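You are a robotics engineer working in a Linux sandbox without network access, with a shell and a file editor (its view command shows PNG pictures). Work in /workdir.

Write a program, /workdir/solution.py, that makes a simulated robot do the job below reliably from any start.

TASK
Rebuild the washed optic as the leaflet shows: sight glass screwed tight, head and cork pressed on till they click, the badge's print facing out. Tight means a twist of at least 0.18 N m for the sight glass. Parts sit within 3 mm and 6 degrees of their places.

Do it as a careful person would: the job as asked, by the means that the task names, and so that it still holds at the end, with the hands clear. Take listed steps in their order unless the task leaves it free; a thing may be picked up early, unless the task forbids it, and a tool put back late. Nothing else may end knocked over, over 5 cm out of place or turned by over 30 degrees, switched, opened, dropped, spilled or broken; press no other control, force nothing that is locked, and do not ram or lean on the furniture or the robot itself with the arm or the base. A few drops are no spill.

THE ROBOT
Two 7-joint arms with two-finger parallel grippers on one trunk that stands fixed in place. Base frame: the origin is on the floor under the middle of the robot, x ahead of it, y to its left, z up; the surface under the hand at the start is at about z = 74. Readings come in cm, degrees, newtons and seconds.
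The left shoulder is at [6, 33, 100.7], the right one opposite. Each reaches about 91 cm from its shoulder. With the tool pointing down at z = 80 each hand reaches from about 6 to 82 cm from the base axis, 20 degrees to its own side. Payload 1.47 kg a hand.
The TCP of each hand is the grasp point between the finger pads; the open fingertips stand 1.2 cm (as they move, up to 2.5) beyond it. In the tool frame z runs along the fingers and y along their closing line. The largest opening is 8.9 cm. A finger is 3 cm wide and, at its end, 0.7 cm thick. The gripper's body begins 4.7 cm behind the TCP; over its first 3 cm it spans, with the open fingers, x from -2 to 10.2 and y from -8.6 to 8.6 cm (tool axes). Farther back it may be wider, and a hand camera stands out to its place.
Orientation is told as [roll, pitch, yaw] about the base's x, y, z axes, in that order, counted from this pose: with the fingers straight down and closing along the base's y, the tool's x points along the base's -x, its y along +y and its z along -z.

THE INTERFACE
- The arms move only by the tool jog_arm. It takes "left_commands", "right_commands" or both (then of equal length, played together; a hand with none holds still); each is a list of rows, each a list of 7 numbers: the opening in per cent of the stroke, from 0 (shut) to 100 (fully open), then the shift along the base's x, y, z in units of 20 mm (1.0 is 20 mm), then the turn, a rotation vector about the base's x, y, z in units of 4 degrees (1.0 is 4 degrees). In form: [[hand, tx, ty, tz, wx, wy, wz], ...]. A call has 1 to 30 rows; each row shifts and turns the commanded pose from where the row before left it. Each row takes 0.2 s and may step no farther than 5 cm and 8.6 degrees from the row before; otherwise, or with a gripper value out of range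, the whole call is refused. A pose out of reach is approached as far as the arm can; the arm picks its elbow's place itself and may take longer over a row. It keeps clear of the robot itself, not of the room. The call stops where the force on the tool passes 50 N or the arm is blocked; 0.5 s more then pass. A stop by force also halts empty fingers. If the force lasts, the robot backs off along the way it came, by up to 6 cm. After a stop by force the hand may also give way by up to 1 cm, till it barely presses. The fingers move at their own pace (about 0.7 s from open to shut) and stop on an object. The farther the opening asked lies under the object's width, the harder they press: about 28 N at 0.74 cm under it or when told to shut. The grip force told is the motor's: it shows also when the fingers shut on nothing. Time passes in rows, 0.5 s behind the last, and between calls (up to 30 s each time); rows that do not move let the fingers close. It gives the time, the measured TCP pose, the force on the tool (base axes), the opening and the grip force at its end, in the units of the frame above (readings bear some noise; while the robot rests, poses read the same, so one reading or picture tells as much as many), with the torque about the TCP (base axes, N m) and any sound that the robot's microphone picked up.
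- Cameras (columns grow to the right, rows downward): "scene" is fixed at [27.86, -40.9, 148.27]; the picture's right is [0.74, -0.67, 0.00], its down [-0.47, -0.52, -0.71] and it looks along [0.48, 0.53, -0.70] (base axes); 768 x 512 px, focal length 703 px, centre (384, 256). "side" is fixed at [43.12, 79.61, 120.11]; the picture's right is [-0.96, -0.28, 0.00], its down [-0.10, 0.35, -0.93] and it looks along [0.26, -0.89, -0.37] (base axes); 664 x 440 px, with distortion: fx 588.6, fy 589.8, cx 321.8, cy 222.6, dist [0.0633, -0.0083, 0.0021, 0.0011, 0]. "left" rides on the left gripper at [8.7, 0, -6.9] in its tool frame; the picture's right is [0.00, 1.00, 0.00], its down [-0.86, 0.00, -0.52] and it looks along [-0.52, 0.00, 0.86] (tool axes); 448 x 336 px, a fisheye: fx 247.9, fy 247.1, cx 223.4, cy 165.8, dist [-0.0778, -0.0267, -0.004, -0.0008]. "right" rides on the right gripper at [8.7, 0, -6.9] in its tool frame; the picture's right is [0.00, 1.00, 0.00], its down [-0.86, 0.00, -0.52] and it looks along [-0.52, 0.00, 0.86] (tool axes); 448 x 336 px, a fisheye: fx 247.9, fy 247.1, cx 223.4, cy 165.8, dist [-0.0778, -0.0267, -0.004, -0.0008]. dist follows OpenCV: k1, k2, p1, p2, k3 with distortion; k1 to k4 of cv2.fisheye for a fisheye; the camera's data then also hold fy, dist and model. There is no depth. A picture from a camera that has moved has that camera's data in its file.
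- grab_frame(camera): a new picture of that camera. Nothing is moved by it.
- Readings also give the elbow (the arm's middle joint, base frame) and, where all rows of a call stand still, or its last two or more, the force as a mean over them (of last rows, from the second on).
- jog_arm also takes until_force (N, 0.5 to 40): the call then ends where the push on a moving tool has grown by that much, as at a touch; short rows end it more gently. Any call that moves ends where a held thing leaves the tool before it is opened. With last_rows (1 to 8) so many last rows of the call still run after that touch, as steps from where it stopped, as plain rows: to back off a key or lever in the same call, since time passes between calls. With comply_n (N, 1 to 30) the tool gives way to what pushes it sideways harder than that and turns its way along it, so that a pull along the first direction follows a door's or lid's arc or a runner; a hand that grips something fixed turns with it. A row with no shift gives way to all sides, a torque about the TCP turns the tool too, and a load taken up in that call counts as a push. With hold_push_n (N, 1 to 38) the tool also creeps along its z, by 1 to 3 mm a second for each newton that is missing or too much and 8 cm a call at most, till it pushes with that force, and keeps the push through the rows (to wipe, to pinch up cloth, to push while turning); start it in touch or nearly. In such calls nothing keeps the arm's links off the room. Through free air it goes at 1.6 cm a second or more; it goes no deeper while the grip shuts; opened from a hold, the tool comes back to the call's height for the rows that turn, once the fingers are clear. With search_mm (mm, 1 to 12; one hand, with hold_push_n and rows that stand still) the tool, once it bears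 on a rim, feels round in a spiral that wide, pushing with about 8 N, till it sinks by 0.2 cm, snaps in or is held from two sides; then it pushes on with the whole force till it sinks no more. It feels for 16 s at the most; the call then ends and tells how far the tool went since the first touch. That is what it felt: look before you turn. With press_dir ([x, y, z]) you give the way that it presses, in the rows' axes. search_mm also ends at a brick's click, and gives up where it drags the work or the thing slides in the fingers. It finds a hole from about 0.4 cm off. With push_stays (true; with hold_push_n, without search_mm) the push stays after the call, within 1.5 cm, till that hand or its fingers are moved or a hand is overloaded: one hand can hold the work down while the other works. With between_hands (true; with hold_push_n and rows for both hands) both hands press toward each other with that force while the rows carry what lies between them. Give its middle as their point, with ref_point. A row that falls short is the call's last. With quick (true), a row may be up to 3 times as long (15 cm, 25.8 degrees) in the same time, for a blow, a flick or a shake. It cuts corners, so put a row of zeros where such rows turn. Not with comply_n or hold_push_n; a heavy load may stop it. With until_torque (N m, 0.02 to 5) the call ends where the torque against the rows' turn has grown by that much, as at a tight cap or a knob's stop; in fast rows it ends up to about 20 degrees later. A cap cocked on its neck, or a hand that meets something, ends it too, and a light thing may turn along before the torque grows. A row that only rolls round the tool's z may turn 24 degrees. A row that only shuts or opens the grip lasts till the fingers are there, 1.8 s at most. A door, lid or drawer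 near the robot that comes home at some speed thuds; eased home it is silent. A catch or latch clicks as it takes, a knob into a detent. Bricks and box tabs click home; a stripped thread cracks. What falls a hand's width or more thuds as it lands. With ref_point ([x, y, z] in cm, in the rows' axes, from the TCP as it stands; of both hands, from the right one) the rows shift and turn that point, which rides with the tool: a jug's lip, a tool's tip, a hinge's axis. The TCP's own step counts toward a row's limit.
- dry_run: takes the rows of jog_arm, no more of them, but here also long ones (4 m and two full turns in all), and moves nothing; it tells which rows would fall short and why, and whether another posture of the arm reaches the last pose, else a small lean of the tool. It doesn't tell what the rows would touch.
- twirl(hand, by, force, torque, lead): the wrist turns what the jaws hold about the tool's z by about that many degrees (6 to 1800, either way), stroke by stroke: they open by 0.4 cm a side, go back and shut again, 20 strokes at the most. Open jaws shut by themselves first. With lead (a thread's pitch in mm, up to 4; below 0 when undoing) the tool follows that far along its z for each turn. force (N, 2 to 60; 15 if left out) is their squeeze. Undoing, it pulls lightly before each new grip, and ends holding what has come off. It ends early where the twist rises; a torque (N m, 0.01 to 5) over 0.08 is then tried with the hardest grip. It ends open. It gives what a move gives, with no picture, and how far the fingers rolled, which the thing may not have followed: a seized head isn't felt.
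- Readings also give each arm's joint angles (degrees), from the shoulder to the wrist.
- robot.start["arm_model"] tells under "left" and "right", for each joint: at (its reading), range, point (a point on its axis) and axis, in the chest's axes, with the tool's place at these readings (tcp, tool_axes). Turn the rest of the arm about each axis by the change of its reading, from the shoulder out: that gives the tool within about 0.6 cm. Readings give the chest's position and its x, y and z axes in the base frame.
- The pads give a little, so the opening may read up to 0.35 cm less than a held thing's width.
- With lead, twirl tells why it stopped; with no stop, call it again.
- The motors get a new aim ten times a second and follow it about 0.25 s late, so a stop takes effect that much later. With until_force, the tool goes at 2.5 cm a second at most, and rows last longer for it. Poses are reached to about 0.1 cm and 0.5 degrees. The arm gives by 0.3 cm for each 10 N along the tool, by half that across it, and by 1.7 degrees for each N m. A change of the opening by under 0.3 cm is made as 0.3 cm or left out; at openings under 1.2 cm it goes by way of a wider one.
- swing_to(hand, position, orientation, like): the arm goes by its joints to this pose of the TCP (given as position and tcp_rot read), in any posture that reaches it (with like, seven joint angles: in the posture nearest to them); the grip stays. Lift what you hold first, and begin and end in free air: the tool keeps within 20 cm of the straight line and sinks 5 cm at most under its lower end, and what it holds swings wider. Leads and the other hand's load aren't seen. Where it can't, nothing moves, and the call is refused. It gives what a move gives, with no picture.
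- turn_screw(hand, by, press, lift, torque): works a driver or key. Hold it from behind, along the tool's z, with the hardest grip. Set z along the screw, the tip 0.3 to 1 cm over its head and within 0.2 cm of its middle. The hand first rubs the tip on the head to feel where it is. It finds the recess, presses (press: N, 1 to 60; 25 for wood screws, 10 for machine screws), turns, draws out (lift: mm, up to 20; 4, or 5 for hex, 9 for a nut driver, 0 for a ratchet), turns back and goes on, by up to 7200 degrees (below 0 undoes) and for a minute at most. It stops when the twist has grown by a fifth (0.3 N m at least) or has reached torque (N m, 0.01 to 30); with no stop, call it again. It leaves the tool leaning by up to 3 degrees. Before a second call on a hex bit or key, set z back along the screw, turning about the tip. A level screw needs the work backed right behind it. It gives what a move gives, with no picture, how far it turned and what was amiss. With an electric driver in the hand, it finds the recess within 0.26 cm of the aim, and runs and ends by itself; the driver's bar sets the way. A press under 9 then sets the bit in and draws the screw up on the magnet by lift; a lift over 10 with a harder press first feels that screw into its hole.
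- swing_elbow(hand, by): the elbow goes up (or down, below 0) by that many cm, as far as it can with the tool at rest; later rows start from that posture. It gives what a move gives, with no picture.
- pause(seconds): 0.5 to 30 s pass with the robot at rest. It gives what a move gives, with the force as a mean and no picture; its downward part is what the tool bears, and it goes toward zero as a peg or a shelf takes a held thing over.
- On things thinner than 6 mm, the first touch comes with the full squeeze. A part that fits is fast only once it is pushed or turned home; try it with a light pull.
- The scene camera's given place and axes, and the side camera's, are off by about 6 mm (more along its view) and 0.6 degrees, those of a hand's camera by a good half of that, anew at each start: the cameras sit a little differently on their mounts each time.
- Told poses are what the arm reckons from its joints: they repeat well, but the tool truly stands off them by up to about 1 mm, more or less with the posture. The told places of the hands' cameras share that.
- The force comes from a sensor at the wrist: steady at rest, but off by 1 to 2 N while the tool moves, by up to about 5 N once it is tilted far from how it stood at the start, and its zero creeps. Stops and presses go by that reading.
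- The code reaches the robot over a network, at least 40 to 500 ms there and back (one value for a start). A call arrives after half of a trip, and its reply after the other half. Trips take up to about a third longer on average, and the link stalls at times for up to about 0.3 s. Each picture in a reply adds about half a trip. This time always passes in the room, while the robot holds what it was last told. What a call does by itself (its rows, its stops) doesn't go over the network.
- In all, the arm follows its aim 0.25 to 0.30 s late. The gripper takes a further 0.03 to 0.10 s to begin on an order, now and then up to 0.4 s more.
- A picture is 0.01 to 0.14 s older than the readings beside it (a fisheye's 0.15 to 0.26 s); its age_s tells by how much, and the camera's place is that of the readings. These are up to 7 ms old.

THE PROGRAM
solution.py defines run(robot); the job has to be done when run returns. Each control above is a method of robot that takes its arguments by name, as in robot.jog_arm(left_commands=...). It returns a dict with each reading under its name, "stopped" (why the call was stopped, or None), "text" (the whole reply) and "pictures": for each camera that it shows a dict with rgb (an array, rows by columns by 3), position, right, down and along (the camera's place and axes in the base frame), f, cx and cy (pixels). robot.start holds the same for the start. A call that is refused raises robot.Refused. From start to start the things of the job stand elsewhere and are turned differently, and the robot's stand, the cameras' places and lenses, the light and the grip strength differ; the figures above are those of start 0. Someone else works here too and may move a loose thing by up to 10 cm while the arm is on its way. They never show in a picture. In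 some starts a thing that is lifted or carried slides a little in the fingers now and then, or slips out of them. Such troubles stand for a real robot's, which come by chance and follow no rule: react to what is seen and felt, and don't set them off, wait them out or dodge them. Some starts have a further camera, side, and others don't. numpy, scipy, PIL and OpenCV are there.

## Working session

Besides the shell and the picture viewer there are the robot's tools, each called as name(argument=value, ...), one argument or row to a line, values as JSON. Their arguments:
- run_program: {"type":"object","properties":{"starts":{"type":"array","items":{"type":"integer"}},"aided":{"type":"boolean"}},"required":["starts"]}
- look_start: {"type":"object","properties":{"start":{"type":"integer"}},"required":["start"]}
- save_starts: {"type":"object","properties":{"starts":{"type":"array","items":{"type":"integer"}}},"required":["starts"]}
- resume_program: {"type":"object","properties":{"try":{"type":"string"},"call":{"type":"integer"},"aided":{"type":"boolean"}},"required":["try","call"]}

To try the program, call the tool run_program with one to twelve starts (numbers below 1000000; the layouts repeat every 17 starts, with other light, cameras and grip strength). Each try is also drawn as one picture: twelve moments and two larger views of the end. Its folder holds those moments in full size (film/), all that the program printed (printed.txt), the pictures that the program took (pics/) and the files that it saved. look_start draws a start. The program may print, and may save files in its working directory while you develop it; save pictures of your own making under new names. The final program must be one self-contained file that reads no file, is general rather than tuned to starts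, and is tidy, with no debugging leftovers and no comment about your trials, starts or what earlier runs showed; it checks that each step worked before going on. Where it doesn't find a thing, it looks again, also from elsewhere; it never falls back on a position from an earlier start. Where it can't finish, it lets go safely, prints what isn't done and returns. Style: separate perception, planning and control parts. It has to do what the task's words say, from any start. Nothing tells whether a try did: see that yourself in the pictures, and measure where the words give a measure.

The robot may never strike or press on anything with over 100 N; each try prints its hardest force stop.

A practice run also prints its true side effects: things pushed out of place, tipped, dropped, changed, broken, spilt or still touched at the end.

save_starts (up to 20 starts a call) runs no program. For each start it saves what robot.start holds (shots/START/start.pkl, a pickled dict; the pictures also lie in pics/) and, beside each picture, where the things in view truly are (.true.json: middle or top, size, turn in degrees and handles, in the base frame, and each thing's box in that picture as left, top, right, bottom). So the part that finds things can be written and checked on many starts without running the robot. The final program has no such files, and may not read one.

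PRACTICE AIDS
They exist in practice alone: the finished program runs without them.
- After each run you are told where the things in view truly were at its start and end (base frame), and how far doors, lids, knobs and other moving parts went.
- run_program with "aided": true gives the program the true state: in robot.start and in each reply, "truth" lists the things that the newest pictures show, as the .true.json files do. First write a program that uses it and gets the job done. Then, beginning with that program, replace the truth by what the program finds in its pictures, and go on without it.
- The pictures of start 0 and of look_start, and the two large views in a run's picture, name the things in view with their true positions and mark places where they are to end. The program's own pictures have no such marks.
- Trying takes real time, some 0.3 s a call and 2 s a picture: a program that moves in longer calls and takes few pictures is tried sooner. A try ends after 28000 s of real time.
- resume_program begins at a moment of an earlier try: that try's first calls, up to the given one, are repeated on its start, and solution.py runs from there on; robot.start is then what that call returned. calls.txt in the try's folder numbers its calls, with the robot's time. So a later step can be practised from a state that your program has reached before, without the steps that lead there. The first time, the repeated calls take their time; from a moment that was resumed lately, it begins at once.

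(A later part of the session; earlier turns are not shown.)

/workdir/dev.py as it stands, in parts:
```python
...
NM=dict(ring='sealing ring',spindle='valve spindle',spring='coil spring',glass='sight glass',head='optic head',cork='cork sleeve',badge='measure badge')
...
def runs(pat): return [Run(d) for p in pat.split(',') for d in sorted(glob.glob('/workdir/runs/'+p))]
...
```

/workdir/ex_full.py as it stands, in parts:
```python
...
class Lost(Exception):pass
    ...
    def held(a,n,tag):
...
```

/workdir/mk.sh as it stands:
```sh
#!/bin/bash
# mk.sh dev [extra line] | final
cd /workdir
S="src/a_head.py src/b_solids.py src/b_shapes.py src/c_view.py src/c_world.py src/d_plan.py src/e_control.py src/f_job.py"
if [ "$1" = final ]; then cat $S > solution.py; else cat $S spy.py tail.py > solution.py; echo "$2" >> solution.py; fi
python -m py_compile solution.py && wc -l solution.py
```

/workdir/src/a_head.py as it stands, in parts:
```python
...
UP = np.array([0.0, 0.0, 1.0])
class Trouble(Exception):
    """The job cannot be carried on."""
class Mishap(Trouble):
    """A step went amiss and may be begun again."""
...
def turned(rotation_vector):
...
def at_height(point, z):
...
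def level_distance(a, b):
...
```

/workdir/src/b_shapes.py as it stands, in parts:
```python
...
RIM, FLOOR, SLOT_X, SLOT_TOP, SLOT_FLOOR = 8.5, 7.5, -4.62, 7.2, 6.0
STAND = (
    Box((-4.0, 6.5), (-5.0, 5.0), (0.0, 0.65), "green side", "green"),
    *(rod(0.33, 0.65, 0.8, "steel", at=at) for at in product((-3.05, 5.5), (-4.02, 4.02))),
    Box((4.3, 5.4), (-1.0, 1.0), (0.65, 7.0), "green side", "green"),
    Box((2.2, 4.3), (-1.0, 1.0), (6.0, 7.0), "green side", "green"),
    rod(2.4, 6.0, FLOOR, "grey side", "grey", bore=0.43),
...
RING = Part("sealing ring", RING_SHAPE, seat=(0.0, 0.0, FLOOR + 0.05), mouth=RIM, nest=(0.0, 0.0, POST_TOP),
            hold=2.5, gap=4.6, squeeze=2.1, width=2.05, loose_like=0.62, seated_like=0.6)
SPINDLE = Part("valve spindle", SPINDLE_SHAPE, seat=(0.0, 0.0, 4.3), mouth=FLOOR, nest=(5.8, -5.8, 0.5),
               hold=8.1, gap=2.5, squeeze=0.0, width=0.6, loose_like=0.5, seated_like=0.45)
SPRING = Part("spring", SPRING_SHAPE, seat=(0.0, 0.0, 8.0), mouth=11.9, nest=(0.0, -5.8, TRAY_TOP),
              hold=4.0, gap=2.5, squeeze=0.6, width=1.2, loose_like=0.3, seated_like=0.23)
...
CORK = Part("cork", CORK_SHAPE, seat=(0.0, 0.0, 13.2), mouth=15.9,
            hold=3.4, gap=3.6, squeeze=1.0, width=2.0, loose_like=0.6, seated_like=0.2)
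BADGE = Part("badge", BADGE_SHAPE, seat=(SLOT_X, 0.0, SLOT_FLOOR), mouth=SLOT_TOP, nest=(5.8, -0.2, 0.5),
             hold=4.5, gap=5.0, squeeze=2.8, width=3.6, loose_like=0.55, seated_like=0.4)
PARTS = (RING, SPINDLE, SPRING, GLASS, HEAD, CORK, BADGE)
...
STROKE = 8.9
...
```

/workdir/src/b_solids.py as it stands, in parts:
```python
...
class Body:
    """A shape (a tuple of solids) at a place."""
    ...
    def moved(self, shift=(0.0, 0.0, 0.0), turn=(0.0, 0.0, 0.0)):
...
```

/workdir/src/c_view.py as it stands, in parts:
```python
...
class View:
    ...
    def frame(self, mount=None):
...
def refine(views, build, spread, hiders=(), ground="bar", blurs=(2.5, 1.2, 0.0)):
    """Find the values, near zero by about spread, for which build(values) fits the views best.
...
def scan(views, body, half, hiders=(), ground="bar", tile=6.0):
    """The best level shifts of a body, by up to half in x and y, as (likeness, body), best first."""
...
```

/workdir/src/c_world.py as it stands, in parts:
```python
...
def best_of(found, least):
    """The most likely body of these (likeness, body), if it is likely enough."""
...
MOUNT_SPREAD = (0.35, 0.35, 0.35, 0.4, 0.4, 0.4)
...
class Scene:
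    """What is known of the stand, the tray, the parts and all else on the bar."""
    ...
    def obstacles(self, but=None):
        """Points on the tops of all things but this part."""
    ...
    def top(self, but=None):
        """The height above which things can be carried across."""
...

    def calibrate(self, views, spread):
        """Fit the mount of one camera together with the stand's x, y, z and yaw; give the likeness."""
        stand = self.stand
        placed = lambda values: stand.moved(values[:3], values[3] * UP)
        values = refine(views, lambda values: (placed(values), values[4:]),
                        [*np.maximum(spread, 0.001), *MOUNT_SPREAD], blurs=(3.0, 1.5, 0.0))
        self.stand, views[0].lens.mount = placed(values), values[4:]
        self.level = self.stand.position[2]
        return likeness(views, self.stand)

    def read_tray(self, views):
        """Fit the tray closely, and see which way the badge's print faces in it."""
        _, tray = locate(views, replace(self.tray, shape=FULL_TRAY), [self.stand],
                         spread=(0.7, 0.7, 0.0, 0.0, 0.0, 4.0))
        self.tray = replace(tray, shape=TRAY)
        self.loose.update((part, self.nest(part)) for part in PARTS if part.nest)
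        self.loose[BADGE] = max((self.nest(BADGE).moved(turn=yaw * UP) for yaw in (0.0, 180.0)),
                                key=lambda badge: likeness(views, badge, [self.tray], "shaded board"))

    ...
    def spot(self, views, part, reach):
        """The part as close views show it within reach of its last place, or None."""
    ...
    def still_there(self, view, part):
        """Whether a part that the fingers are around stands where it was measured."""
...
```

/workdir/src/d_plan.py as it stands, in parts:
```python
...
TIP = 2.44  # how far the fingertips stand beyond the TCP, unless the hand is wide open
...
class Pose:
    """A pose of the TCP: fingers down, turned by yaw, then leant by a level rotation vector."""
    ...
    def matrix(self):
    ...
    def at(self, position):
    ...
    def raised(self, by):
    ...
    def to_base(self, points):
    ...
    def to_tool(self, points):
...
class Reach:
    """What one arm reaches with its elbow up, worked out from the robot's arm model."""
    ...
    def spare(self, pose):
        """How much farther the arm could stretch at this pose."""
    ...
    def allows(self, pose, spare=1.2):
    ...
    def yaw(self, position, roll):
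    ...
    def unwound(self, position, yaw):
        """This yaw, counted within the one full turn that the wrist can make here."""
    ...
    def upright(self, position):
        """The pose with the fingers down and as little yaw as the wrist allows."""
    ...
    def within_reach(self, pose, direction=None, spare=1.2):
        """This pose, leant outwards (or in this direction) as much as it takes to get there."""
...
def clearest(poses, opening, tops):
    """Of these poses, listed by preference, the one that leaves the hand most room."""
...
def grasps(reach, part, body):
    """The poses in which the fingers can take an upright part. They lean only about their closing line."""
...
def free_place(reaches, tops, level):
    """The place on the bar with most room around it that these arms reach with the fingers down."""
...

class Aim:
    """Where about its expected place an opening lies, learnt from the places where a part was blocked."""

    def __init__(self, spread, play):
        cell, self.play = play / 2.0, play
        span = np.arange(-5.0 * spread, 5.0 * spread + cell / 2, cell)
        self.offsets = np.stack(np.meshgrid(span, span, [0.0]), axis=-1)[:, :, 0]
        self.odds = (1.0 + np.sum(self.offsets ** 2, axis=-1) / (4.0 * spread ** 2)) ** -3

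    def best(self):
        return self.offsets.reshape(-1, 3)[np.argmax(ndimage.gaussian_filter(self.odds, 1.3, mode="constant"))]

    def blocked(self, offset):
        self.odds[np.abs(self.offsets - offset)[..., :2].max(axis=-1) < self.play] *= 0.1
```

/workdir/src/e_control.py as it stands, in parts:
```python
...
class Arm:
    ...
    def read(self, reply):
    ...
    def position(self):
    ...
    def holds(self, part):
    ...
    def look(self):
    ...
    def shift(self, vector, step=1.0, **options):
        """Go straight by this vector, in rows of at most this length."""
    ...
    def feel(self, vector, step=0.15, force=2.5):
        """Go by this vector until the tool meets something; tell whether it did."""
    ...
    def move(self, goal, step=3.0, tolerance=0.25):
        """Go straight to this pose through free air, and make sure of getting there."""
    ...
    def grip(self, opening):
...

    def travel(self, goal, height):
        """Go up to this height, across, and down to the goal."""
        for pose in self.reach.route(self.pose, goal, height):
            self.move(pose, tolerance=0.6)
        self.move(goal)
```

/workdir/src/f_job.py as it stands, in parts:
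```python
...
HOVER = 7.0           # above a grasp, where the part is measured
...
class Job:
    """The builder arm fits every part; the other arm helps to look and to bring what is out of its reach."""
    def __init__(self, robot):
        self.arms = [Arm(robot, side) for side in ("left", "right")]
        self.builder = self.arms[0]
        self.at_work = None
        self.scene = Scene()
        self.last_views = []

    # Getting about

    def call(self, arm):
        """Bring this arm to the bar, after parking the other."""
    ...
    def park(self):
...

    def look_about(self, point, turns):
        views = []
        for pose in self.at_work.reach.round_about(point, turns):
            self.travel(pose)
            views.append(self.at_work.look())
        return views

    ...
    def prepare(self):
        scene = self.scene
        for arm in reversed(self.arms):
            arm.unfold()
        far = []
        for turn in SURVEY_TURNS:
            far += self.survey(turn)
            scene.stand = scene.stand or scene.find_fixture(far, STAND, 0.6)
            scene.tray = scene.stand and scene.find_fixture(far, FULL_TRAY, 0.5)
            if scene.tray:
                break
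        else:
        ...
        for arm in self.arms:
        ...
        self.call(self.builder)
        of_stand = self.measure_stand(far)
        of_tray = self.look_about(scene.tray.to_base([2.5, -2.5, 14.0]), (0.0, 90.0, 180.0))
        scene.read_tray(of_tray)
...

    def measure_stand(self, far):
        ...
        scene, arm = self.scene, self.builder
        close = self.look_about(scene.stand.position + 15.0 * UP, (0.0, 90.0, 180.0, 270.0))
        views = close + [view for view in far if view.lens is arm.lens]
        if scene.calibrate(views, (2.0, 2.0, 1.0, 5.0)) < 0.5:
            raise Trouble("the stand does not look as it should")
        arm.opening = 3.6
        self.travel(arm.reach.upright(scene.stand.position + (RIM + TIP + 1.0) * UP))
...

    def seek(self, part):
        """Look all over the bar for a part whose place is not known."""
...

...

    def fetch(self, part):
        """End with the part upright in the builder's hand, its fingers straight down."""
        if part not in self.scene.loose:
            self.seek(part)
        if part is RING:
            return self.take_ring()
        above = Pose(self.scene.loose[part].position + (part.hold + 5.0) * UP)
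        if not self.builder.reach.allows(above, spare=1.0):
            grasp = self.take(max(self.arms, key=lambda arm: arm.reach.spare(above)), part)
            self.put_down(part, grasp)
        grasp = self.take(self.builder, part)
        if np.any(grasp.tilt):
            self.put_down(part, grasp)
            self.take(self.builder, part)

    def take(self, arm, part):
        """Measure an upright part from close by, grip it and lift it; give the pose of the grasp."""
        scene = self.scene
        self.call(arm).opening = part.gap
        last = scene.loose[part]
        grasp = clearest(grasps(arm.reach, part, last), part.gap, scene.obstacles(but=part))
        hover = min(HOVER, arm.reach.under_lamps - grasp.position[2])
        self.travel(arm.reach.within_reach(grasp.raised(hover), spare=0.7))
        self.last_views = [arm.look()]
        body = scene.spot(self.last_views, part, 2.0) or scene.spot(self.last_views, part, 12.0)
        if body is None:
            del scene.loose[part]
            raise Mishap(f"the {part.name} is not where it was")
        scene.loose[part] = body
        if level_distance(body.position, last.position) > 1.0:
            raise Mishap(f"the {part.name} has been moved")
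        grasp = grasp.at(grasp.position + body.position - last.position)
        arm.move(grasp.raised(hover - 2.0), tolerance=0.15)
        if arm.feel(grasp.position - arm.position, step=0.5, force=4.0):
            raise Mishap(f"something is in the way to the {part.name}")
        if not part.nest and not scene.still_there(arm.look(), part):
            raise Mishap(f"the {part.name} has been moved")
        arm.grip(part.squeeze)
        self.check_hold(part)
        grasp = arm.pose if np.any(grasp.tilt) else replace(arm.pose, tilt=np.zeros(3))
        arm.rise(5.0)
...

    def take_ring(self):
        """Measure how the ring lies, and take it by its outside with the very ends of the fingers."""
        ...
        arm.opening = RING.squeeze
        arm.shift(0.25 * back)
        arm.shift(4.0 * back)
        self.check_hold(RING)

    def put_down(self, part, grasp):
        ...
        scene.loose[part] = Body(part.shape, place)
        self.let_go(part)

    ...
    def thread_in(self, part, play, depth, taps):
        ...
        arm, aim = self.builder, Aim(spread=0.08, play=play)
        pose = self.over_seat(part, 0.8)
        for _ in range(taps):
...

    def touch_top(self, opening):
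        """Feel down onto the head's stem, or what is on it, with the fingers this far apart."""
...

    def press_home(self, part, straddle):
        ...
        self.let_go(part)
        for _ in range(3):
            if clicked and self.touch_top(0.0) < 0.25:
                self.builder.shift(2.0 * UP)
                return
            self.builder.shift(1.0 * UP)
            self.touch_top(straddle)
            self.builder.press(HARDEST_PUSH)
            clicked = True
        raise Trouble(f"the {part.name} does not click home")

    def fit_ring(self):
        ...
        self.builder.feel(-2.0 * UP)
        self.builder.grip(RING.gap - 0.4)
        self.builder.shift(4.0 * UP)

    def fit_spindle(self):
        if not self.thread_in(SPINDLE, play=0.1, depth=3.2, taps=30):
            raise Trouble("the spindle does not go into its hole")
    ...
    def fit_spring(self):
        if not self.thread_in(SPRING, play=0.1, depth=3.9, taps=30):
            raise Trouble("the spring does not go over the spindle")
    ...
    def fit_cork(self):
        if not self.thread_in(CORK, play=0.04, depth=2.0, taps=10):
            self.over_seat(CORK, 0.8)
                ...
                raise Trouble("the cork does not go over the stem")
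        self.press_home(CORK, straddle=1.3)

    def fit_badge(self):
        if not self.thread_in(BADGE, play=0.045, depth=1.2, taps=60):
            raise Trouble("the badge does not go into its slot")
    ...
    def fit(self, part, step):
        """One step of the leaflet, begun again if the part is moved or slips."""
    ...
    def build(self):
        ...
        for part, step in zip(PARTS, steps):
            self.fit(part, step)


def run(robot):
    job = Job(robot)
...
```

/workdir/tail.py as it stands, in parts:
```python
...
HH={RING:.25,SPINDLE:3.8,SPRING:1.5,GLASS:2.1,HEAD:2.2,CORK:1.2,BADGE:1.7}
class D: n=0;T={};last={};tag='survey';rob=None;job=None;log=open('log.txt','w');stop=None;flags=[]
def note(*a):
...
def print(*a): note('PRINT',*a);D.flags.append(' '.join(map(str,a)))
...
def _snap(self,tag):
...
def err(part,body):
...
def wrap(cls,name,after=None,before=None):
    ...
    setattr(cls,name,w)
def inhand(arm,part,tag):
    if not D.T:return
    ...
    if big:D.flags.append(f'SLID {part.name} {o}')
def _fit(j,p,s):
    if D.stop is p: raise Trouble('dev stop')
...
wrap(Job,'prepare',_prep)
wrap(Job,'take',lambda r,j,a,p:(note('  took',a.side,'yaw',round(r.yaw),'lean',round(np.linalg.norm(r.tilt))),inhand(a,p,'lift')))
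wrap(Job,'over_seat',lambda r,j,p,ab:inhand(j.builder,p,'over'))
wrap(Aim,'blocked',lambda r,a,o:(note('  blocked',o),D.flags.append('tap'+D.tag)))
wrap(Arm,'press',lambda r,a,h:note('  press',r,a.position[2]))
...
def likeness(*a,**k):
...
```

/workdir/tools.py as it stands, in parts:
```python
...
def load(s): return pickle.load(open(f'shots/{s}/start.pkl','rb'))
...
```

```bash
cd /workdir && awk '/ring 3.0/{f=1} f' runs/022_start11/calls.log | grep -v grab| sed -n 1,52p | cut -c1-190 | grep -v "g8.90"
```

```text
#   ring 3.0 [0.02 0.06 0.01] tilt 0 0.1 0.9
67 164s l jog_ 1r g4.60 d[0.0,0.0,0.49] t[0.0,0.0,0.0]  -> [58.73,20.76,88.49] [0.0,0.0,-178.3] F[0.2,-0.2,0.0] w4.55 g0.1 
68 170s l jog_ 26r g4.60 d[-0.01,0.1,-0.0] t[0.0,0.0,-179.7]  -> [58.73,20.73,88.5] [0.2,-0.3,2.3] F[0.4,-0.1,-0.3] w4.55 g0.1 
69 171s l jog_ 2r g4.60 d[-0.01,0.13,-5.04] t[0.0,0.0,0.0]  -> [58.8,20.89,83.42] [0.2,-0.3,2.4] F[0.3,0.1,-0.4] w4.55 g0.0 
70 172s l jog_ 1r g4.60 d[-0.08,-0.03,-2.96] t[0.0,0.0,0.0]  -> [58.63,20.82,80.52] [0.2,-0.3,2.4] F[0.1,-0.2,-0.5] w4.55 g0.0 
71 174s l jog_ 8r g4.60 d[0.09,0.04,-1.06] t[0.0,0.0,0.0] {'until_force': 2.5} -> [58.69,20.9,79.44] [0.1,-0.3,2.4] F[0.0,-0.5,-0.4] w4.55 g0.1 
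72 176s l jog_ 1r g2.70 d[0.0,0.0,0.0] t[0.0,0.0,0.0]  -> [58.69,20.88,79.49] [0.1,-0.3,2.4] F[0.3,-0.9,0.6] w2.76 g1.4 
73 177s l jog_ 1r g2.10 d[0.0,0.0,0.25] t[0.0,0.0,0.0]  -> [58.76,20.93,79.85] [0.1,-0.4,2.5] F[-0.2,-0.4,1.0] w2.17 g0.5 
74 178s l jog_ 4r g2.10 d[0.0,0.0,4.0] t[0.0,0.0,0.0]  -> [58.68,20.94,80.41] [-0.1,0.1,2.5] F[-0.3,0.1,-0.8] w1.96 g0.1 ['stopped in row 1 (left hand): the held thing left the tool; the com
# PRINT Once more: the sealing ring is not in the fingers.
75 179s l jog_ 1r g4.60 d[0.0,0.0,0.0] t[0.0,0.0,0.0]  -> [58.67,20.91,80.4] [-0.1,0.1,2.4] F[0.3,0.5,-0.7] w4.58 g0.0 
76 181s l jog_ 4r g4.60 d[0.0,0.0,4.0] t[0.0,0.0,0.0]  -> [58.69,20.92,84.41] [-0.1,0.1,2.4] F[0.2,-0.2,-0.3] w4.58 g0.1 
#   ring 3.0 [0.07 0.04 0.04] tilt 0 1.4 0.9
87 196s l jog_ 1r g4.60 d[0.0,0.0,0.52] t[0.0,0.0,0.0]  -> [58.7,20.8,88.54] [0.1,-0.5,-178.1] F[-0.3,-0.1,-0.3] w4.55 g0.1 
88 202s l jog_ 26r g4.60 d[-0.03,0.14,-0.05] t[-0.7,-0.7,-179.8]  -> [58.76,21.07,88.58] [0.1,0.2,2.1] F[0.7,0.2,-0.1] w4.55 g0.0 
89 203s l jog_ 2r g4.60 d[-0.09,-0.13,-5.09] t[0.0,0.0,0.0]  -> [58.61,20.97,83.37] [0.1,0.3,2.3] F[0.3,-0.3,-0.6] w4.55 g0.1 
90 204s l jog_ 1r g4.60 d[0.06,-0.03,-2.88] t[0.0,0.0,0.0]  -> [58.72,20.92,80.6] [0.1,0.2,2.2] F[0.1,-0.5,-0.2] w4.55 g0.1 
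91 205s l jog_ 1r g4.60 d[-0.05,0.02,-0.11] t[0.0,0.0,0.0]  -> [58.68,20.97,80.42] [0.1,0.3,2.3] F[0.0,-0.3,-0.5] w4.55 g0.0 
92 207s l jog_ 7r g4.60 d[-0.01,-0.03,-0.93] t[0.0,0.0,0.0] {'until_force': 2.5} -> [58.67,21.0,79.45] [0.1,0.3,2.3] F[0.3,-0.2,-0.2] w4.55 g0.1 
93 208s l jog_ 1r g2.70 d[0.0,0.0,0.0] t[0.0,0.0,0.0]  -> [58.66,20.98,79.55] [0.1,0.2,2.3] F[-0.1,-0.3,0.6] w2.73 g1.1 
94 210s l jog_ 1r g2.10 d[0.0,0.0,0.25] t[0.0,0.0,0.0]  -> [58.68,21.0,79.77] [0.1,0.2,2.3] F[0.0,0.1,0.1] w2.31 g1.7 
95 212s l jog_ 4r g2.10 d[0.0,0.0,4.0] t[0.0,0.0,0.0]  -> [58.62,20.96,83.74] [0.0,0.2,2.3] F[0.0,-0.1,-0.7] w2.17 g3.1 
96 213s l jog_ 2r g2.10 d[0.0,0.0,4.81] t[0.0,0.0,0.0]  -> [58.6,20.97,88.58] [0.1,0.2,2.3] F[-0.1,0.1,-0.6] w2.17 g3.1 
97 215s l jog_ 7r g2.10 d[-2.07,-17.95,-0.03] t[-0.1,-0.2,-2.3]  -> [56.59,3.0,88.62] [-0.1,0.0,-0.2] F[0.0,0.0,-0.7] w2.17 g3.2 
98 216s l jog_ 1r g2.10 d[-0.06,0.02,-2.07] t[0.0,0.0,0.0]  -> [56.49,3.07,86.57] [-0.2,0.0,-0.3] F[0.0,-0.4,-0.3] w1.99 g0.1 
# PRINT Once more: the sealing ring is not in the fingers.
99 217s l jog_ 1r g4.60 d[0.0,0.0,0.0] t[0.0,0.0,0.0]  -> [56.46,3.07,86.52] [-0.1,0.1,-0.3] F[0.1,-0.3,-0.2] w4.58 g0.1 
100 219s l jog_ 4r g4.60 d[0.0,0.0,4.0] t[0.0,0.0,0.0]  -> [56.47,3.06,90.49] [-0.2,0.1,-0.3] F[-0.1,-0.2,-0.6] w4.58 g0.0 
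#   ring 3.0 None None
#   ring 8.0 None None
# PRINT Once more: the sealing ring is not where it was.
```

```bash
cd /workdir && cat > t7.py <<'E'
from dev import *
import json
for s in range(17):
    T={}
    for f in glob.glob(f'/workdir/shots/{s}/pics/*.true.json'):
        for t in json.load(open(f))['things']:T[t['name']]=t
    st=pickle.load(open(f'shots/{s}/start.pkl','rb'));sp=T['coil spring']['centre'];C=np.array([sp[0]-2.2,sp[1]-12,74.])
    rs=[Reach(st,x) for x in('left','right')]
    print(s,C[:2],'spare stand',[round(r.spare(Pose(C+12*UP)),1) for r in rs],[round(r.spare(Pose(C+23*UP)),1) for r in rs],'spindle',[round(r.spare(Pose(C+[8,12,12])),1) for r in rs],{k:np.round(T[NM[k]]['centre'][:2]).tolist() for k in('glass','head','cork') if NM[k] in T},'ring',T['sealing ring']['tilt'])
print({k:(v.get('centre') or v.get('top'),v.get('size')) for k,v in T.items()})
E
python t7.py
```

```text
0 [61.5  8. ] spare stand [np.float64(10.7), np.float64(2.7)] [np.float64(7.6), np.float64(-0.0)] spindle [np.float64(6.8), np.float64(-10.9)] {'glass': [65.0, -12.0], 'head': [74.0, 8.0], 'cork': [80.0, 4.0]} ring 0
1 [61.5  3. ] spare stand [np.float64(8.5), np.float64(5.5)] [np.float64(5.5), np.float64(2.7)] spindle [np.float64(5.6), np.float64(-7.8)] {'glass': [53.0, 1.0], 'head': [73.0, 5.0], 'cork': [58.0, -6.0]} ring 21
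2 [56.5  3. ] spare stand [np.float64(12.8), np.float64(9.6)] [np.float64(9.6), np.float64(6.6)] spindle [np.float64(10.3), np.float64(-3.9)] {'glass': [47.0, -2.0], 'head': [59.0, -11.0], 'cork': [59.0, -5.0]} ring 7
3 [66.5  3. ] spare stand [np.float64(4.1), np.float64(1.3)] [np.float64(1.4), np.float64(-1.3)] spindle [np.float64(0.8), np.float64(-11.8)] {'glass': [60.0, -5.0], 'head': [78.0, -1.0], 'cork': [66.0, -14.0]} ring 0
4 [61.5 -7. ] spare stand [np.float64(3.3), np.float64(10.3)] [np.float64(0.6), np.float64(7.3)] spindle [np.float64(2.3), np.float64(-2.3)] {'glass': [54.0, -14.0], 'head': [67.0, 18.0], 'cork': [79.0, 1.0]} ring 0
5 [56.5  3. ] spare stand [np.float64(12.8), np.float64(9.5)] [np.float64(9.6), np.float64(6.6)] spindle [np.float64(10.3), np.float64(-3.9)] {'glass': [46.0, 4.0], 'head': [47.0, -7.0], 'cork': [56.0, -11.0]} ring 17
6 [61.5  8. ] spare stand [np.float64(10.7), np.float64(2.7)] [np.float64(7.6), np.float64(0.0)] spindle [np.float64(6.8), np.float64(-10.9)] {'glass': [50.0, 11.0], 'head': [77.0, 28.0], 'cork': [76.0, -0.0]} ring 24
7 [61.5  3. ] spare stand [np.float64(8.5), np.float64(5.5)] [np.float64(5.5), np.float64(2.7)] spindle [np.float64(5.6), np.float64(-7.8)] {'glass': [77.0, -2.0], 'head': [67.0, -9.0], 'cork': [67.0, -19.0]} ring 11
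8 [ 56.5 -12. ] spare stand [np.float64(4.0), np.float64(16.8)] [np.float64(1.3), np.float64(13.4)] spindle [np.float64(4.5), np.float64(4.5)] {'glass': [68.0, -5.0], 'head': [68.0, -16.0], 'cork': [51.0, -3.0]} ring 23
9 [61.5 -2. ] spare stand [np.float64(6.0), np.float64(8.1)] [np.float64(3.2), np.float64(5.1)] spindle [np.float64(4.1), np.float64(-4.9)] {'glass': [70.0, -15.0], 'head': [73.0, -22.0], 'cork': [53.0, -18.0]} ring 22
10 [66.5  3. ] spare stand [np.float64(4.1), np.float64(1.3)] [np.float64(1.4), np.float64(-1.3)] spindle [np.float64(0.9), np.float64(-11.8)] {'glass': [54.0, 18.0], 'head': [70.0, -12.0], 'cork': [79.0, -11.0]} ring 0
11 [56.5  3. ] spare stand [np.float64(12.8), np.float64(9.6)] [np.float64(9.6), np.float64(6.6)] spindle [np.float64(10.3), np.float64(-3.9)] {'glass': [74.0, 1.0], 'head': [74.0, 20.0], 'cork': [53.0, -11.0]} ring 0
12 [61.5 -2. ] spare stand [np.float64(6.0), np.float64(8.0)] [np.float64(3.2), np.float64(5.1)] spindle [np.float64(4.1), np.float64(-4.9)] {'glass': [55.0, -12.0], 'head': [77.0, 11.0], 'cork': [71.0, 2.0]} ring 21
13 [61.5  3. ] spare stand [np.float64(8.5), np.float64(5.5)] [np.float64(5.6), np.float64(2.7)] spindle [np.float64(5.6), np.float64(-7.8)] {'glass': [76.0, 7.0], 'head': [75.0, -2.0], 'cork': [70.0, -17.0]} ring 0
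14 [61.5 -7. ] spare stand [np.float64(3.2), np.float64(10.3)] [np.float64(0.5), np.float64(7.2)] spindle [np.float64(2.3), np.float64(-2.3)] {'glass': [46.0, 6.0], 'head': [70.0, -3.0], 'cork': [47.0, -2.0]} ring 0
15 [66.5  3. ] spare stand [np.float64(4.1), np.float64(1.3)] [np.float64(1.4), np.float64(-1.3)] spindle [np.float64(0.9), np.float64(-11.8)] {'glass': [52.0, -13.0], 'head': [76.0, -17.0], 'cork': [78.0, -2.0]} ring 22
16 [56.5 -7. ] spare stand [np.float64(7.2), np.float64(14.7)] [np.float64(4.3), np.float64(11.4)] spindle [np.float64(6.7), np.float64(1.9)] {'glass': [61.0, -16.0], 'head': [65.0, -26.0], 'cork': [45.0, -21.0]} ring 0
{'sealing ring': ([58.2, 10.9, 77.2], [3.6, 3.6, 0.5]), 'valve spindle': ([64.5, 5.0, 78.3], [1.6, 1.6, 7.6]), 'coil spring': ([58.7, 5.0, 77.7], [1.2, 1.2, 3.0]), 'measure badge': ([64.5, 10.6, 76.2], [3.6, 0.3, 3.4]), 'sight glass': ([60.8, -16.5, 76.1], [4.1, 4.1, 4.2]), 'optic head': ([65.3, -25.7, 76.2], [4.4, 4.4, 4.4]), 'cork sleeve': ([44.9, -21.0, 75.2], [2.2, 2.1, 2.4]), 'tasting glass': ([70.6, -35.5, 77.5], [5.0, 5.0, 7.0]), 'thumb nut': ([57.0, 40.0, 91.2], [2.6, 2.6, 1.4])}
```

```bash
cd /workdir && cp -r src src_bak3 && python - <<'E'
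import re
def sub(f,a,b):
    s=open(f).read();assert s.count(a)==1,(f,a,s.count(a));open(f,'w').write(s.replace(a,b))
W='src/c_world.py';P='src/d_plan.py';J='src/f_job.py';C='src/e_control.py'
sub(W,'''    def calibrate(self, views, spread):
        """Fit the mount of one camera together with the stand's x, y, z and yaw; give the likeness."""
''','''    def centre_stand(self, views):
        """Place the stand and a camera's mount roughly: in views from all round, the mount's error cancels."""
        found = [best_of(scan([view], self.stand, (2.0, 2.0)), 0.0) or self.stand for view in views]
        self.stand = replace(self.stand, position=np.mean([body.position for body in found], axis=0))
        views[0].lens.mount[:3] += np.mean([(self.stand.position - body.position) @ view.told_axes
                                            for view, body in zip(views, found)], axis=0)

    def calibrate(self, views, spread):
        """Fit the mount of one camera together with the stand's x, y, z and yaw."""
''')
sub(W,'''        values = refine(views, lambda values: (placed(values), values[4:]),
                        [*np.maximum(spread, 0.001), *MOUNT_SPREAD], blurs=(3.0, 1.5, 0.0))
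        self.stand, views[0].lens.mount = placed(values), values[4:]
        self.level = self.stand.position[2]
        return likeness(views, self.stand)
''','''        values = refine(views, lambda values: (placed(values), mount + values[4:]),
                        [*np.maximum(spread, 0.001), *MOUNT_SPREAD], blurs=(3.0, 1.5, 0.0))
        self.stand, views[0].lens.mount = placed(values), mount + values[4:]
        self.level = self.stand.position[2]
''')
sub(W,'''        stand = self.stand
        placed''','''        stand, mount = self.stand, views[0].lens.mount
        placed''')
sub(J,'''        close = self.look_about(scene.stand.position + 15.0 * UP, (0.0, 90.0, 180.0, 270.0))
        views = close + [view for view in far if view.lens is arm.lens]
        if scene.calibrate(views, (2.0, 2.0, 1.0, 5.0)) < 0.5:
            raise Trouble("the stand does not look as it should")
''','''        for _ in range(3):
            close = self.look_about(scene.stand.position + 15.0 * UP, (0.0, 90.0, 180.0, 270.0))
            views = close + [view for view in far if view.lens is arm.lens]
            scene.centre_stand(close)
            scene.calibrate(views, (2.0, 2.0, 1.0, 5.0))
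            if min(likeness([view], scene.stand) for view in close) > 0.6:
                break
        else:
            raise Trouble("the stand does not look as it should")
''')
E
cat > t6.py <<'E'
from dev import *
for R in runs('022_*,018_*'):
    vs=R.views('measure_stand');far=R.views('survey',cam=vs[0].cam)[:3]
    for off in([-.6,-.15,0],[.7,.7,0.3],[0,-.8,-.3]):
        s=Scene();s.stand=Body(STAND,R.C+off);vs[0].lens.mount=np.zeros(6)
        s.centre_stand(vs);a=s.stand.position-R.C;s.calibrate(vs+far,(2,2,1,5));b=s.stand.position-R.C
        s.stand=replace(s.stand,position=at_height(s.stand.position,74.));s.calibrate(vs+far,(2,2,0,5))
        print(R.start,a,b,s.stand.position-R.C,round(s.stand.yaw,2),vs[0].lens.mount,[round(likeness([v],s.stand),2) for v in vs])
E
python t6.py
```

```text
10 [-0.04  0.    0.  ] [-0.06  0.01 -0.61] [-0.05  0.01 -0.  ] 0.03 [-0.42 -0.52  0.33 -0.44  0.29  0.16] [0.9, 0.86, 0.83, 0.85]
10 [-0.09  0.03  0.3 ] [-0.06  0.01 -0.64] [-0.05  0.01 -0.  ] 0.03 [-0.42 -0.52  0.32 -0.44  0.3   0.16] [0.9, 0.86, 0.83, 0.85]
10 [-0.11  0.06 -0.3 ] [-0.06  0.01 -0.65] [-0.05  0.01 -0.  ] 0.03 [-0.42 -0.52  0.33 -0.44  0.29  0.17] [0.9, 0.86, 0.83, 0.85]
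11 [ 0.11 -0.    0.  ] [ 0.03  0.02 -0.8 ] [ 0.03  0.02 -0.  ] -0.02 [-0.2  -0.31 -0.48 -0.38 -0.28 -0.08] [0.88, 0.86, 0.78, 0.81]
11 [0.14 0.06 0.3 ] [ 0.03  0.02 -0.78] [ 0.03  0.02 -0.  ] -0.03 [-0.2  -0.32 -0.48 -0.38 -0.28 -0.08] [0.88, 0.85, 0.78, 0.81]
11 [ 0.08  0.06 -0.3 ] [ 0.03  0.03 -0.85] [ 0.03  0.02 -0.  ] -0.02 [-0.2  -0.32 -0.48 -0.39 -0.28 -0.08] [0.88, 0.85, 0.78, 0.81]
12 [0.   0.08 0.  ] [-0.05  0.03 -1.15] [-0.04  0.03 -0.  ] -0.42 [-0.52 -0.11 -0.12 -0.06  0.78  0.14] [0.88, 0.9, 0.79, 0.84]
12 [0.03 0.02 0.3 ] [-0.04  0.02 -1.1 ] [-0.04  0.03 -0.  ] -0.41 [-0.5  -0.07 -0.14  0.    0.75  0.12] [0.89, 0.9, 0.79, 0.84]
12 [-0.07  0.06 -0.3 ] [-0.05  0.03 -1.19] [-0.03  0.04 -0.  ] -0.55 [-0.65 -0.55  0.07 -0.87  1.02  0.34] [0.73, 0.79, 0.66, 0.75]
8 [ 0.   -0.04  0.  ] [-0.04 -0.03 -1.78] [-0.04 -0.04  0.  ] 0.0 [ 0.26 -0.71  1.38 -1.18  0.26  0.37] [0.44, 0.43, 0.54, 0.44]
8 [-0.05 -0.09  0.3 ] [-0.04 -0.03 -1.71] [-0.03 -0.04 -0.  ] 0.07 [ 0.21 -0.66  1.27 -1.16  0.35  0.33] [0.45, 0.44, 0.55, 0.45]
8 [-0.04 -0.01 -0.3 ] [-0.04 -0.03 -1.84] [-0.07 -0.05 -0.  ] 0.04 [ 0.35 -0.75  1.48 -1.17  0.13  0.42] [0.44, 0.42, 0.53, 0.43]
2 [0.11 0.08 0.  ] [-0.01  0.07  0.11] [-0.01  0.07  0.  ] 0.09 [-0.45  0.07 -0.67  0.09  0.24  0.08] [0.89, 0.88, 0.78, 0.82]
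2 [0.1  0.06 0.3 ] [-0.01  0.07  0.14] [-0.01  0.07  0.  ] 0.09 [-0.45  0.07 -0.67  0.1   0.24  0.08] [0.89, 0.88, 0.78, 0.82]
2 [ 0.08  0.14 -0.3 ] [-0.01  0.07  0.07] [-0.01  0.07  0.  ] 0.08 [-0.45  0.06 -0.66  0.09  0.24  0.09] [0.89, 0.88, 0.78, 0.82]
```

```bash
cd /workdir && cat > ed.py <<'E'
W='src/c_world.py';P='src/d_plan.py';J='src/f_job.py';C='src/e_control.py';V='src/c_view.py';S='src/b_shapes.py';B='src/b_solids.py';H='src/a_head.py';T='tail.py'
def sub(f,a,b):
    s=open(f).read();assert s.count(a)==1,(f,a,s.count(a));open(f,'w').write(s.replace(a,b))
def between(f,a,b,new):
    """replace from the start of a up to (not including) b"""
    s=open(f).read();assert s.count(a)==1,(f,a,s.count(a));i=s.index(a);j=s.index(b,i+1) if b else len(s);open(f,'w').write(s[:i]+new+s[j:])
E
python - <<'E'
from ed import *
between(W,'    def calibrate(self','    def read_tray','''    def calibrate(self, views, spread):
        """Fit the mount of one camera together with the stand's x, y and yaw."""
        stand, mount = self.stand, views[0].lens.mount
        placed = lambda values: stand.moved(at_height(values, 0.0), values[2] * UP)
        values = refine(views, lambda values: (placed(values), mount + values[3:]),
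                        [*np.maximum(spread, 0.001), *MOUNT_SPREAD], blurs=(3.0, 1.5, 0.0))
        self.stand, views[0].lens.mount = placed(values), mount + values[3:]

    def seen_level(self, view):
        """The height of the bar, if the camera sits at its told height on the hand."""
        return self.level - (view.frame()[0] - view.told_place)[2]

    def set_level(self, level, view):
        """Take the height of the bar as felt: pictures cannot tell it from that of the camera."""
        rise = (level - self.level) * UP
        view.lens.mount[:3] += rise @ view.told_axes
        self.stand, self.tray, self.level = self.stand.moved(rise), self.tray.moved(rise), level

''')
between(J,'            scene.calibrate(views, (2.0, 2.0, 1.0, 5.0))','    def seek','''            scene.calibrate(views, (2.0, 2.0, 5.0))
            if min(likeness([view], scene.stand) for view in close) > 0.6:
                break
        else:
            raise Trouble("the stand does not look as it should")
        arm.opening = 3.6
        rim = scene.seen_level(close[0]) + RIM
        self.travel(arm.reach.upright(at_height(scene.stand.position, rim + TIP + 2.0)))
        if not arm.feel(-4.0 * UP):
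            raise Trouble("the stand's rim is not felt")
        scene.set_level(arm.position[2] - TIP - RIM, close[0])
        arm.shift(3.0 * UP)
        arm.opening = STROKE
        scene.calibrate([view for view in far if view.lens is not arm.lens], (0.0, 0.0, 0.0))
        return close

''')
# planning: holds and aim
between(P,'class Aim:',None,'''def hold_of(grasp, body):
    """How the hand stands to the foot of a part that it grips; the pads centre it between them."""
    offset, across = grasp.position - body.position, grasp.matrix[:, 1]
    return grasp.at(offset - (offset @ across) * across)


def carrying(hold, foot, yaw):
    """The pose, at this yaw, in which a part held so stands upright with its foot at this place."""
    turn = turned((yaw - hold.yaw) * UP)
    return Pose(foot + turn @ hold.position, yaw, turn @ hold.tilt)


class Aim:
    """Where about its expected place an opening lies, learnt from the places where a part was blocked.

    Spread and play are told along the pads, where a part's place in the hand is less sure, and across them.
    """
    SPREAD, CELL, SCATTER = np.array([0.09, 0.055]), 0.02, 0.035

    def __init__(self, yaw, play):
        self.turn, self.play = turned(yaw * UP)[:, :2], np.array(play)
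        span = np.arange(-0.7, 0.7, self.CELL)
        self.offsets = np.stack(np.meshgrid(span, span, indexing="ij"), axis=-1)
        self.odds = (1.0 + np.sum((self.offsets / self.SPREAD) ** 2, axis=-1) / 4.0) ** -3
        self.drift = np.zeros(2)

    def best(self):
        odds = ndimage.gaussian_filter(self.odds, np.hypot(0.6 * self.play, self.SCATTER) / self.CELL, mode="constant")
        return self.turn @ (self.offsets.reshape(-1, 2)[np.argmax(odds)] - self.drift)

    def blocked(self, aimed, landed):
        self.drift += 0.3 * ((landed - aimed) @ self.turn - self.drift)
        miss = np.abs(self.offsets - landed @ self.turn) / self.play
        self.odds *= 1.0 - 0.95 / (1.0 + miss.max(axis=-1) ** 6)
''')
between(J,'    def fetch(self','    def take_ring','''    def fetch(self, part):
        """End with the part in the builder's hand; its fingers straight down, unless the part is from the tray."""
        if part not in self.scene.loose:
            self.seek(part)
        if part is RING:
            return self.take_ring()
        above = Pose(self.scene.loose[part].position + (part.hold + 5.0) * UP)
        if not part.nest and not self.builder.reach.allows(above, spare=1.0):
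            self.take(max(self.arms, key=lambda arm: arm.reach.spare(above)), part)
            self.put_down()
        self.take(self.builder, part)
        if not part.nest and np.any(self.hold.tilt):
            self.put_down()
            self.take(self.builder, part)

    def measure(self, part):
        """Look at an upright part from two sides; it has to be about where it was."""
        scene, last = self.scene, self.scene.loose[part]
        height = min(last.position[2] + part.hold + HOVER, self.at_work.reach.under_lamps)
        self.last_views = self.look_about(at_height(last.position, height), (90.0, 0.0))
        body = scene.spot(self.last_views, part, 2.0) or scene.spot(self.last_views[-1:], part, 12.0)
        if body is None:
            del scene.loose[part]
            raise Mishap(f"the {part.name} is not where it was")
        scene.loose[part] = body
        if level_distance(body.position, last.position) > 1.0:
            raise Mishap(f"the {part.name} has been moved")
        return body

    def take(self, arm, part):
        """Measure an upright part from close by, grip it and lift it."""
        scene = self.scene
        self.call(arm).opening = part.gap
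        body = self.measure(part)
        grasp = clearest(grasps(arm.reach, part, body), part.gap, scene.obstacles(but=part))
        self.travel(arm.reach.within_reach(grasp.raised(5.0), spare=0.7))
        arm.move(grasp.raised(4.0), step=0.25, tolerance=0.12)
        if arm.feel(grasp.position - arm.position, step=0.5, force=4.0):
            raise Mishap(f"something is in the way to the {part.name}")
        if not part.nest and not scene.still_there(arm.look(), part):
            raise Mishap(f"the {part.name} has been moved")
        arm.grip(part.squeeze)
        self.held, self.hold = part, hold_of(grasp.at(arm.position), body)
        self.check_hold()
        arm.rise(5.0)
        self.check_hold()

''')
between(J,'''        arm.shift(0.25 * back)
''','    def touch_top','''        self.held, self.hold = RING, Pose(RING.hold * UP)
        arm.shift(0.25 * back)
        arm.shift(4.0 * back)
        self.check_hold()

    def put_down(self):
        """Stand the held part on a free place that the builder reaches."""
        scene, arm, part = self.scene, self.at_work, self.held
        place = free_place((arm.reach, self.builder.reach), scene.obstacles(but=part), scene.level)
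        self.travel(carrying(self.hold, place + 1.5 * UP, arm.reach.upright(place).yaw))
        arm.feel(-2.5 * UP)
        scene.loose[part] = Body(part.shape, place)
        self.let_go()

    def let_go(self):
        if self.held:
            self.at_work.grip(self.held.gap)
            self.held = None
        self.at_work.rise(4.0)

    # Fitting

    def over_seat(self, above):
        """Carry the held part to where its foot is this far above the mouth of its seat; give that pose."""
        reach, seat = self.builder.reach, self.scene.seat(self.held)
        foot = at_height(seat.position, self.scene.level + self.held.mouth + above)
        pose = carrying(self.hold, foot, reach.unwound(foot, seat.yaw) if self.held is BADGE else reach.upright(foot).yaw)
        self.travel(pose.raised(0.5))
        self.builder.shift(pose.position - self.builder.position, step=0.12)
        return pose

    def sunk(self):
        """How far the held part's foot is below the mouth of its seat."""
        return self.scene.level + self.held.mouth + self.hold.position[2] - self.builder.position[2]

    def thread_in(self, play, depth, taps):
        """Lower the held part by this depth into an opening with so much play; tap about until it goes in."""
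        arm, pose = self.builder, self.over_seat(0.8)
        aim, foot = Aim(pose.yaw, play), pose.position - self.hold.position[2] * UP
        for _ in range(taps):
            offset = aim.best()
            arm.shift(pose.position + offset - 0.4 * UP - arm.position, step=0.1)
            arm.feel((self.sunk() - depth - 0.4) * UP, step=0.12, force=2.0)
            self.check_hold()
            if self.sunk() > 0.55 * depth:
                return True
            aim.blocked(offset, arm.pose.to_base(pose.to_tool(foot)) - foot)
            arm.shift((0.8 + self.sunk()) * UP)
        return False

''')
s=open(J).read()
s=s.replace('self.let_go(part)','self.let_go()')
import re
s=re.sub(r'self\.let_go\([A-Z]+\)','self.let_go()',s);s=re.sub(r'self\.check_hold\([A-Z]+\)','self.check_hold()',s);s=re.sub(r'self\.sunk\([A-Z]+\)','self.sunk()',s)
s=re.sub(r'self\.over_seat\([A-Z]+, ','self.over_seat(',s)
s=s.replace('thread_in(SPINDLE, play=0.1,','thread_in(play=(0.1, 0.1),').replace('thread_in(SPRING, play=0.1,','thread_in(play=(0.1, 0.1),').replace('thread_in(CORK, play=0.04,','thread_in(play=(0.04, 0.04),').replace('thread_in(BADGE, play=0.045,','thread_in(play=(0.045, 0.09),')
open(J,'w').write(s)
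between(J,'    def travel(self','    def look_about','''    def travel(self, goal):
        """Take the hand at work over all things to the goal, and make sure that its load is still there."""
        below = self.hold.position[2] if self.held else TIP
        self.at_work.travel(goal, self.scene.top(but=self.held) + below + 2.0)
        self.check_hold()

    def check_hold(self):
        if self.held and not self.at_work.holds(self.held):
            raise Mishap(f"the {self.held.name} is not in the fingers")

''')
sub(J,'''        self.last_views = []

''','''        self.last_views = []
        self.held = self.hold = None

''')
sub(J,'''        self.builder.grip(RING.gap - 0.4)
        self.builder.shift(4.0 * UP)
''','''        self.builder.grip(RING.gap - 0.4)
        self.held = None
        self.builder.shift(4.0 * UP)
''')
sub(J,'touch_top(0.0) < 0.25','touch_top(0.0) < 0.15')
sub(J,'straddle=1.3','straddle=1.4')
between(J,'def run(robot)',None,'''    def withdraw(self):
        """Set down what is still in the hand, and get clear."""
        try:
            if self.held:
                self.at_work.rise(4.0)
                self.put_down()
        except Mishap:
            self.let_go()
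        self.park()


def run(robot):
    job = Job(robot)
    try:
        job.build()
        print("The optic is rebuilt.")
    except (Trouble, robot.Refused) as trouble:
        missing = ", ".join(part.name for part in PARTS if part not in job.scene.fitted)
        print(f"Stopped: {trouble}. Not fitted: {missing}.")
    try:
        job.withdraw()
    except (Trouble, robot.Refused) as trouble:
        print(f"The hand is not clear: {trouble}.")
''')
sub(J,'''            self.fit(part, step)


    def withdraw''','''            self.fit(part, step)

    def withdraw''')
# tail
sub(T,'''wrap(Job,'take',lambda r,j,a,p:(note('  took',a.side,'yaw',round(r.yaw),'lean',round(np.linalg.norm(r.tilt))),inhand(a,p,'lift')))
wrap(Job,'over_seat',lambda r,j,p,ab:inhand(j.builder,p,'over'))
wrap(Aim,'blocked',lambda r,a,o:(note('  blocked',o),D.flags.append('tap'+D.tag)))''','''wrap(Job,'take',lambda r,j,a,p:(note('  took',a.side,'yaw',round(j.hold.yaw),'lean',round(np.linalg.norm(j.hold.tilt)),j.hold.position),inhand(j,p,'lift')))
wrap(Job,'over_seat',lambda r,j,ab:inhand(j,j.held,'over'))
wrap(Aim,'blocked',lambda r,a,o,l:(note('  blocked',o[:2],l),D.flags.append('tap'+D.tag)))
wrap(Scene,'read_tray',lambda r,s,v:note('  nests',*[err(p,s.loose[p])[0] for p in (SPINDLE,SPRING,BADGE)]))''')
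between(T,'def inhand','def _fit','''def inhand(j,part,tag):
    if not D.T:return
    arm=j.at_work;_snap(arm,D.tag+'_'+tag);t=D.last.get(NM[part])
    if not t:note('  inhand',tag,'not seen');return
    o=arm.pose.to_tool(t['centre'])-j.hold.to_tool(HH[part]*UP);big=np.abs(o).max()>.3 and part is not RING
    note('  inhand',tag,o,'tilt',t['tilt'],'w',arm.width,'g',arm.grip_force,'SLID' if big else '')
    if big:D.flags.append(f'SLID {part.name} {o}')
''')
E
./mk.sh dev
```

```text
1592 solution.py
```

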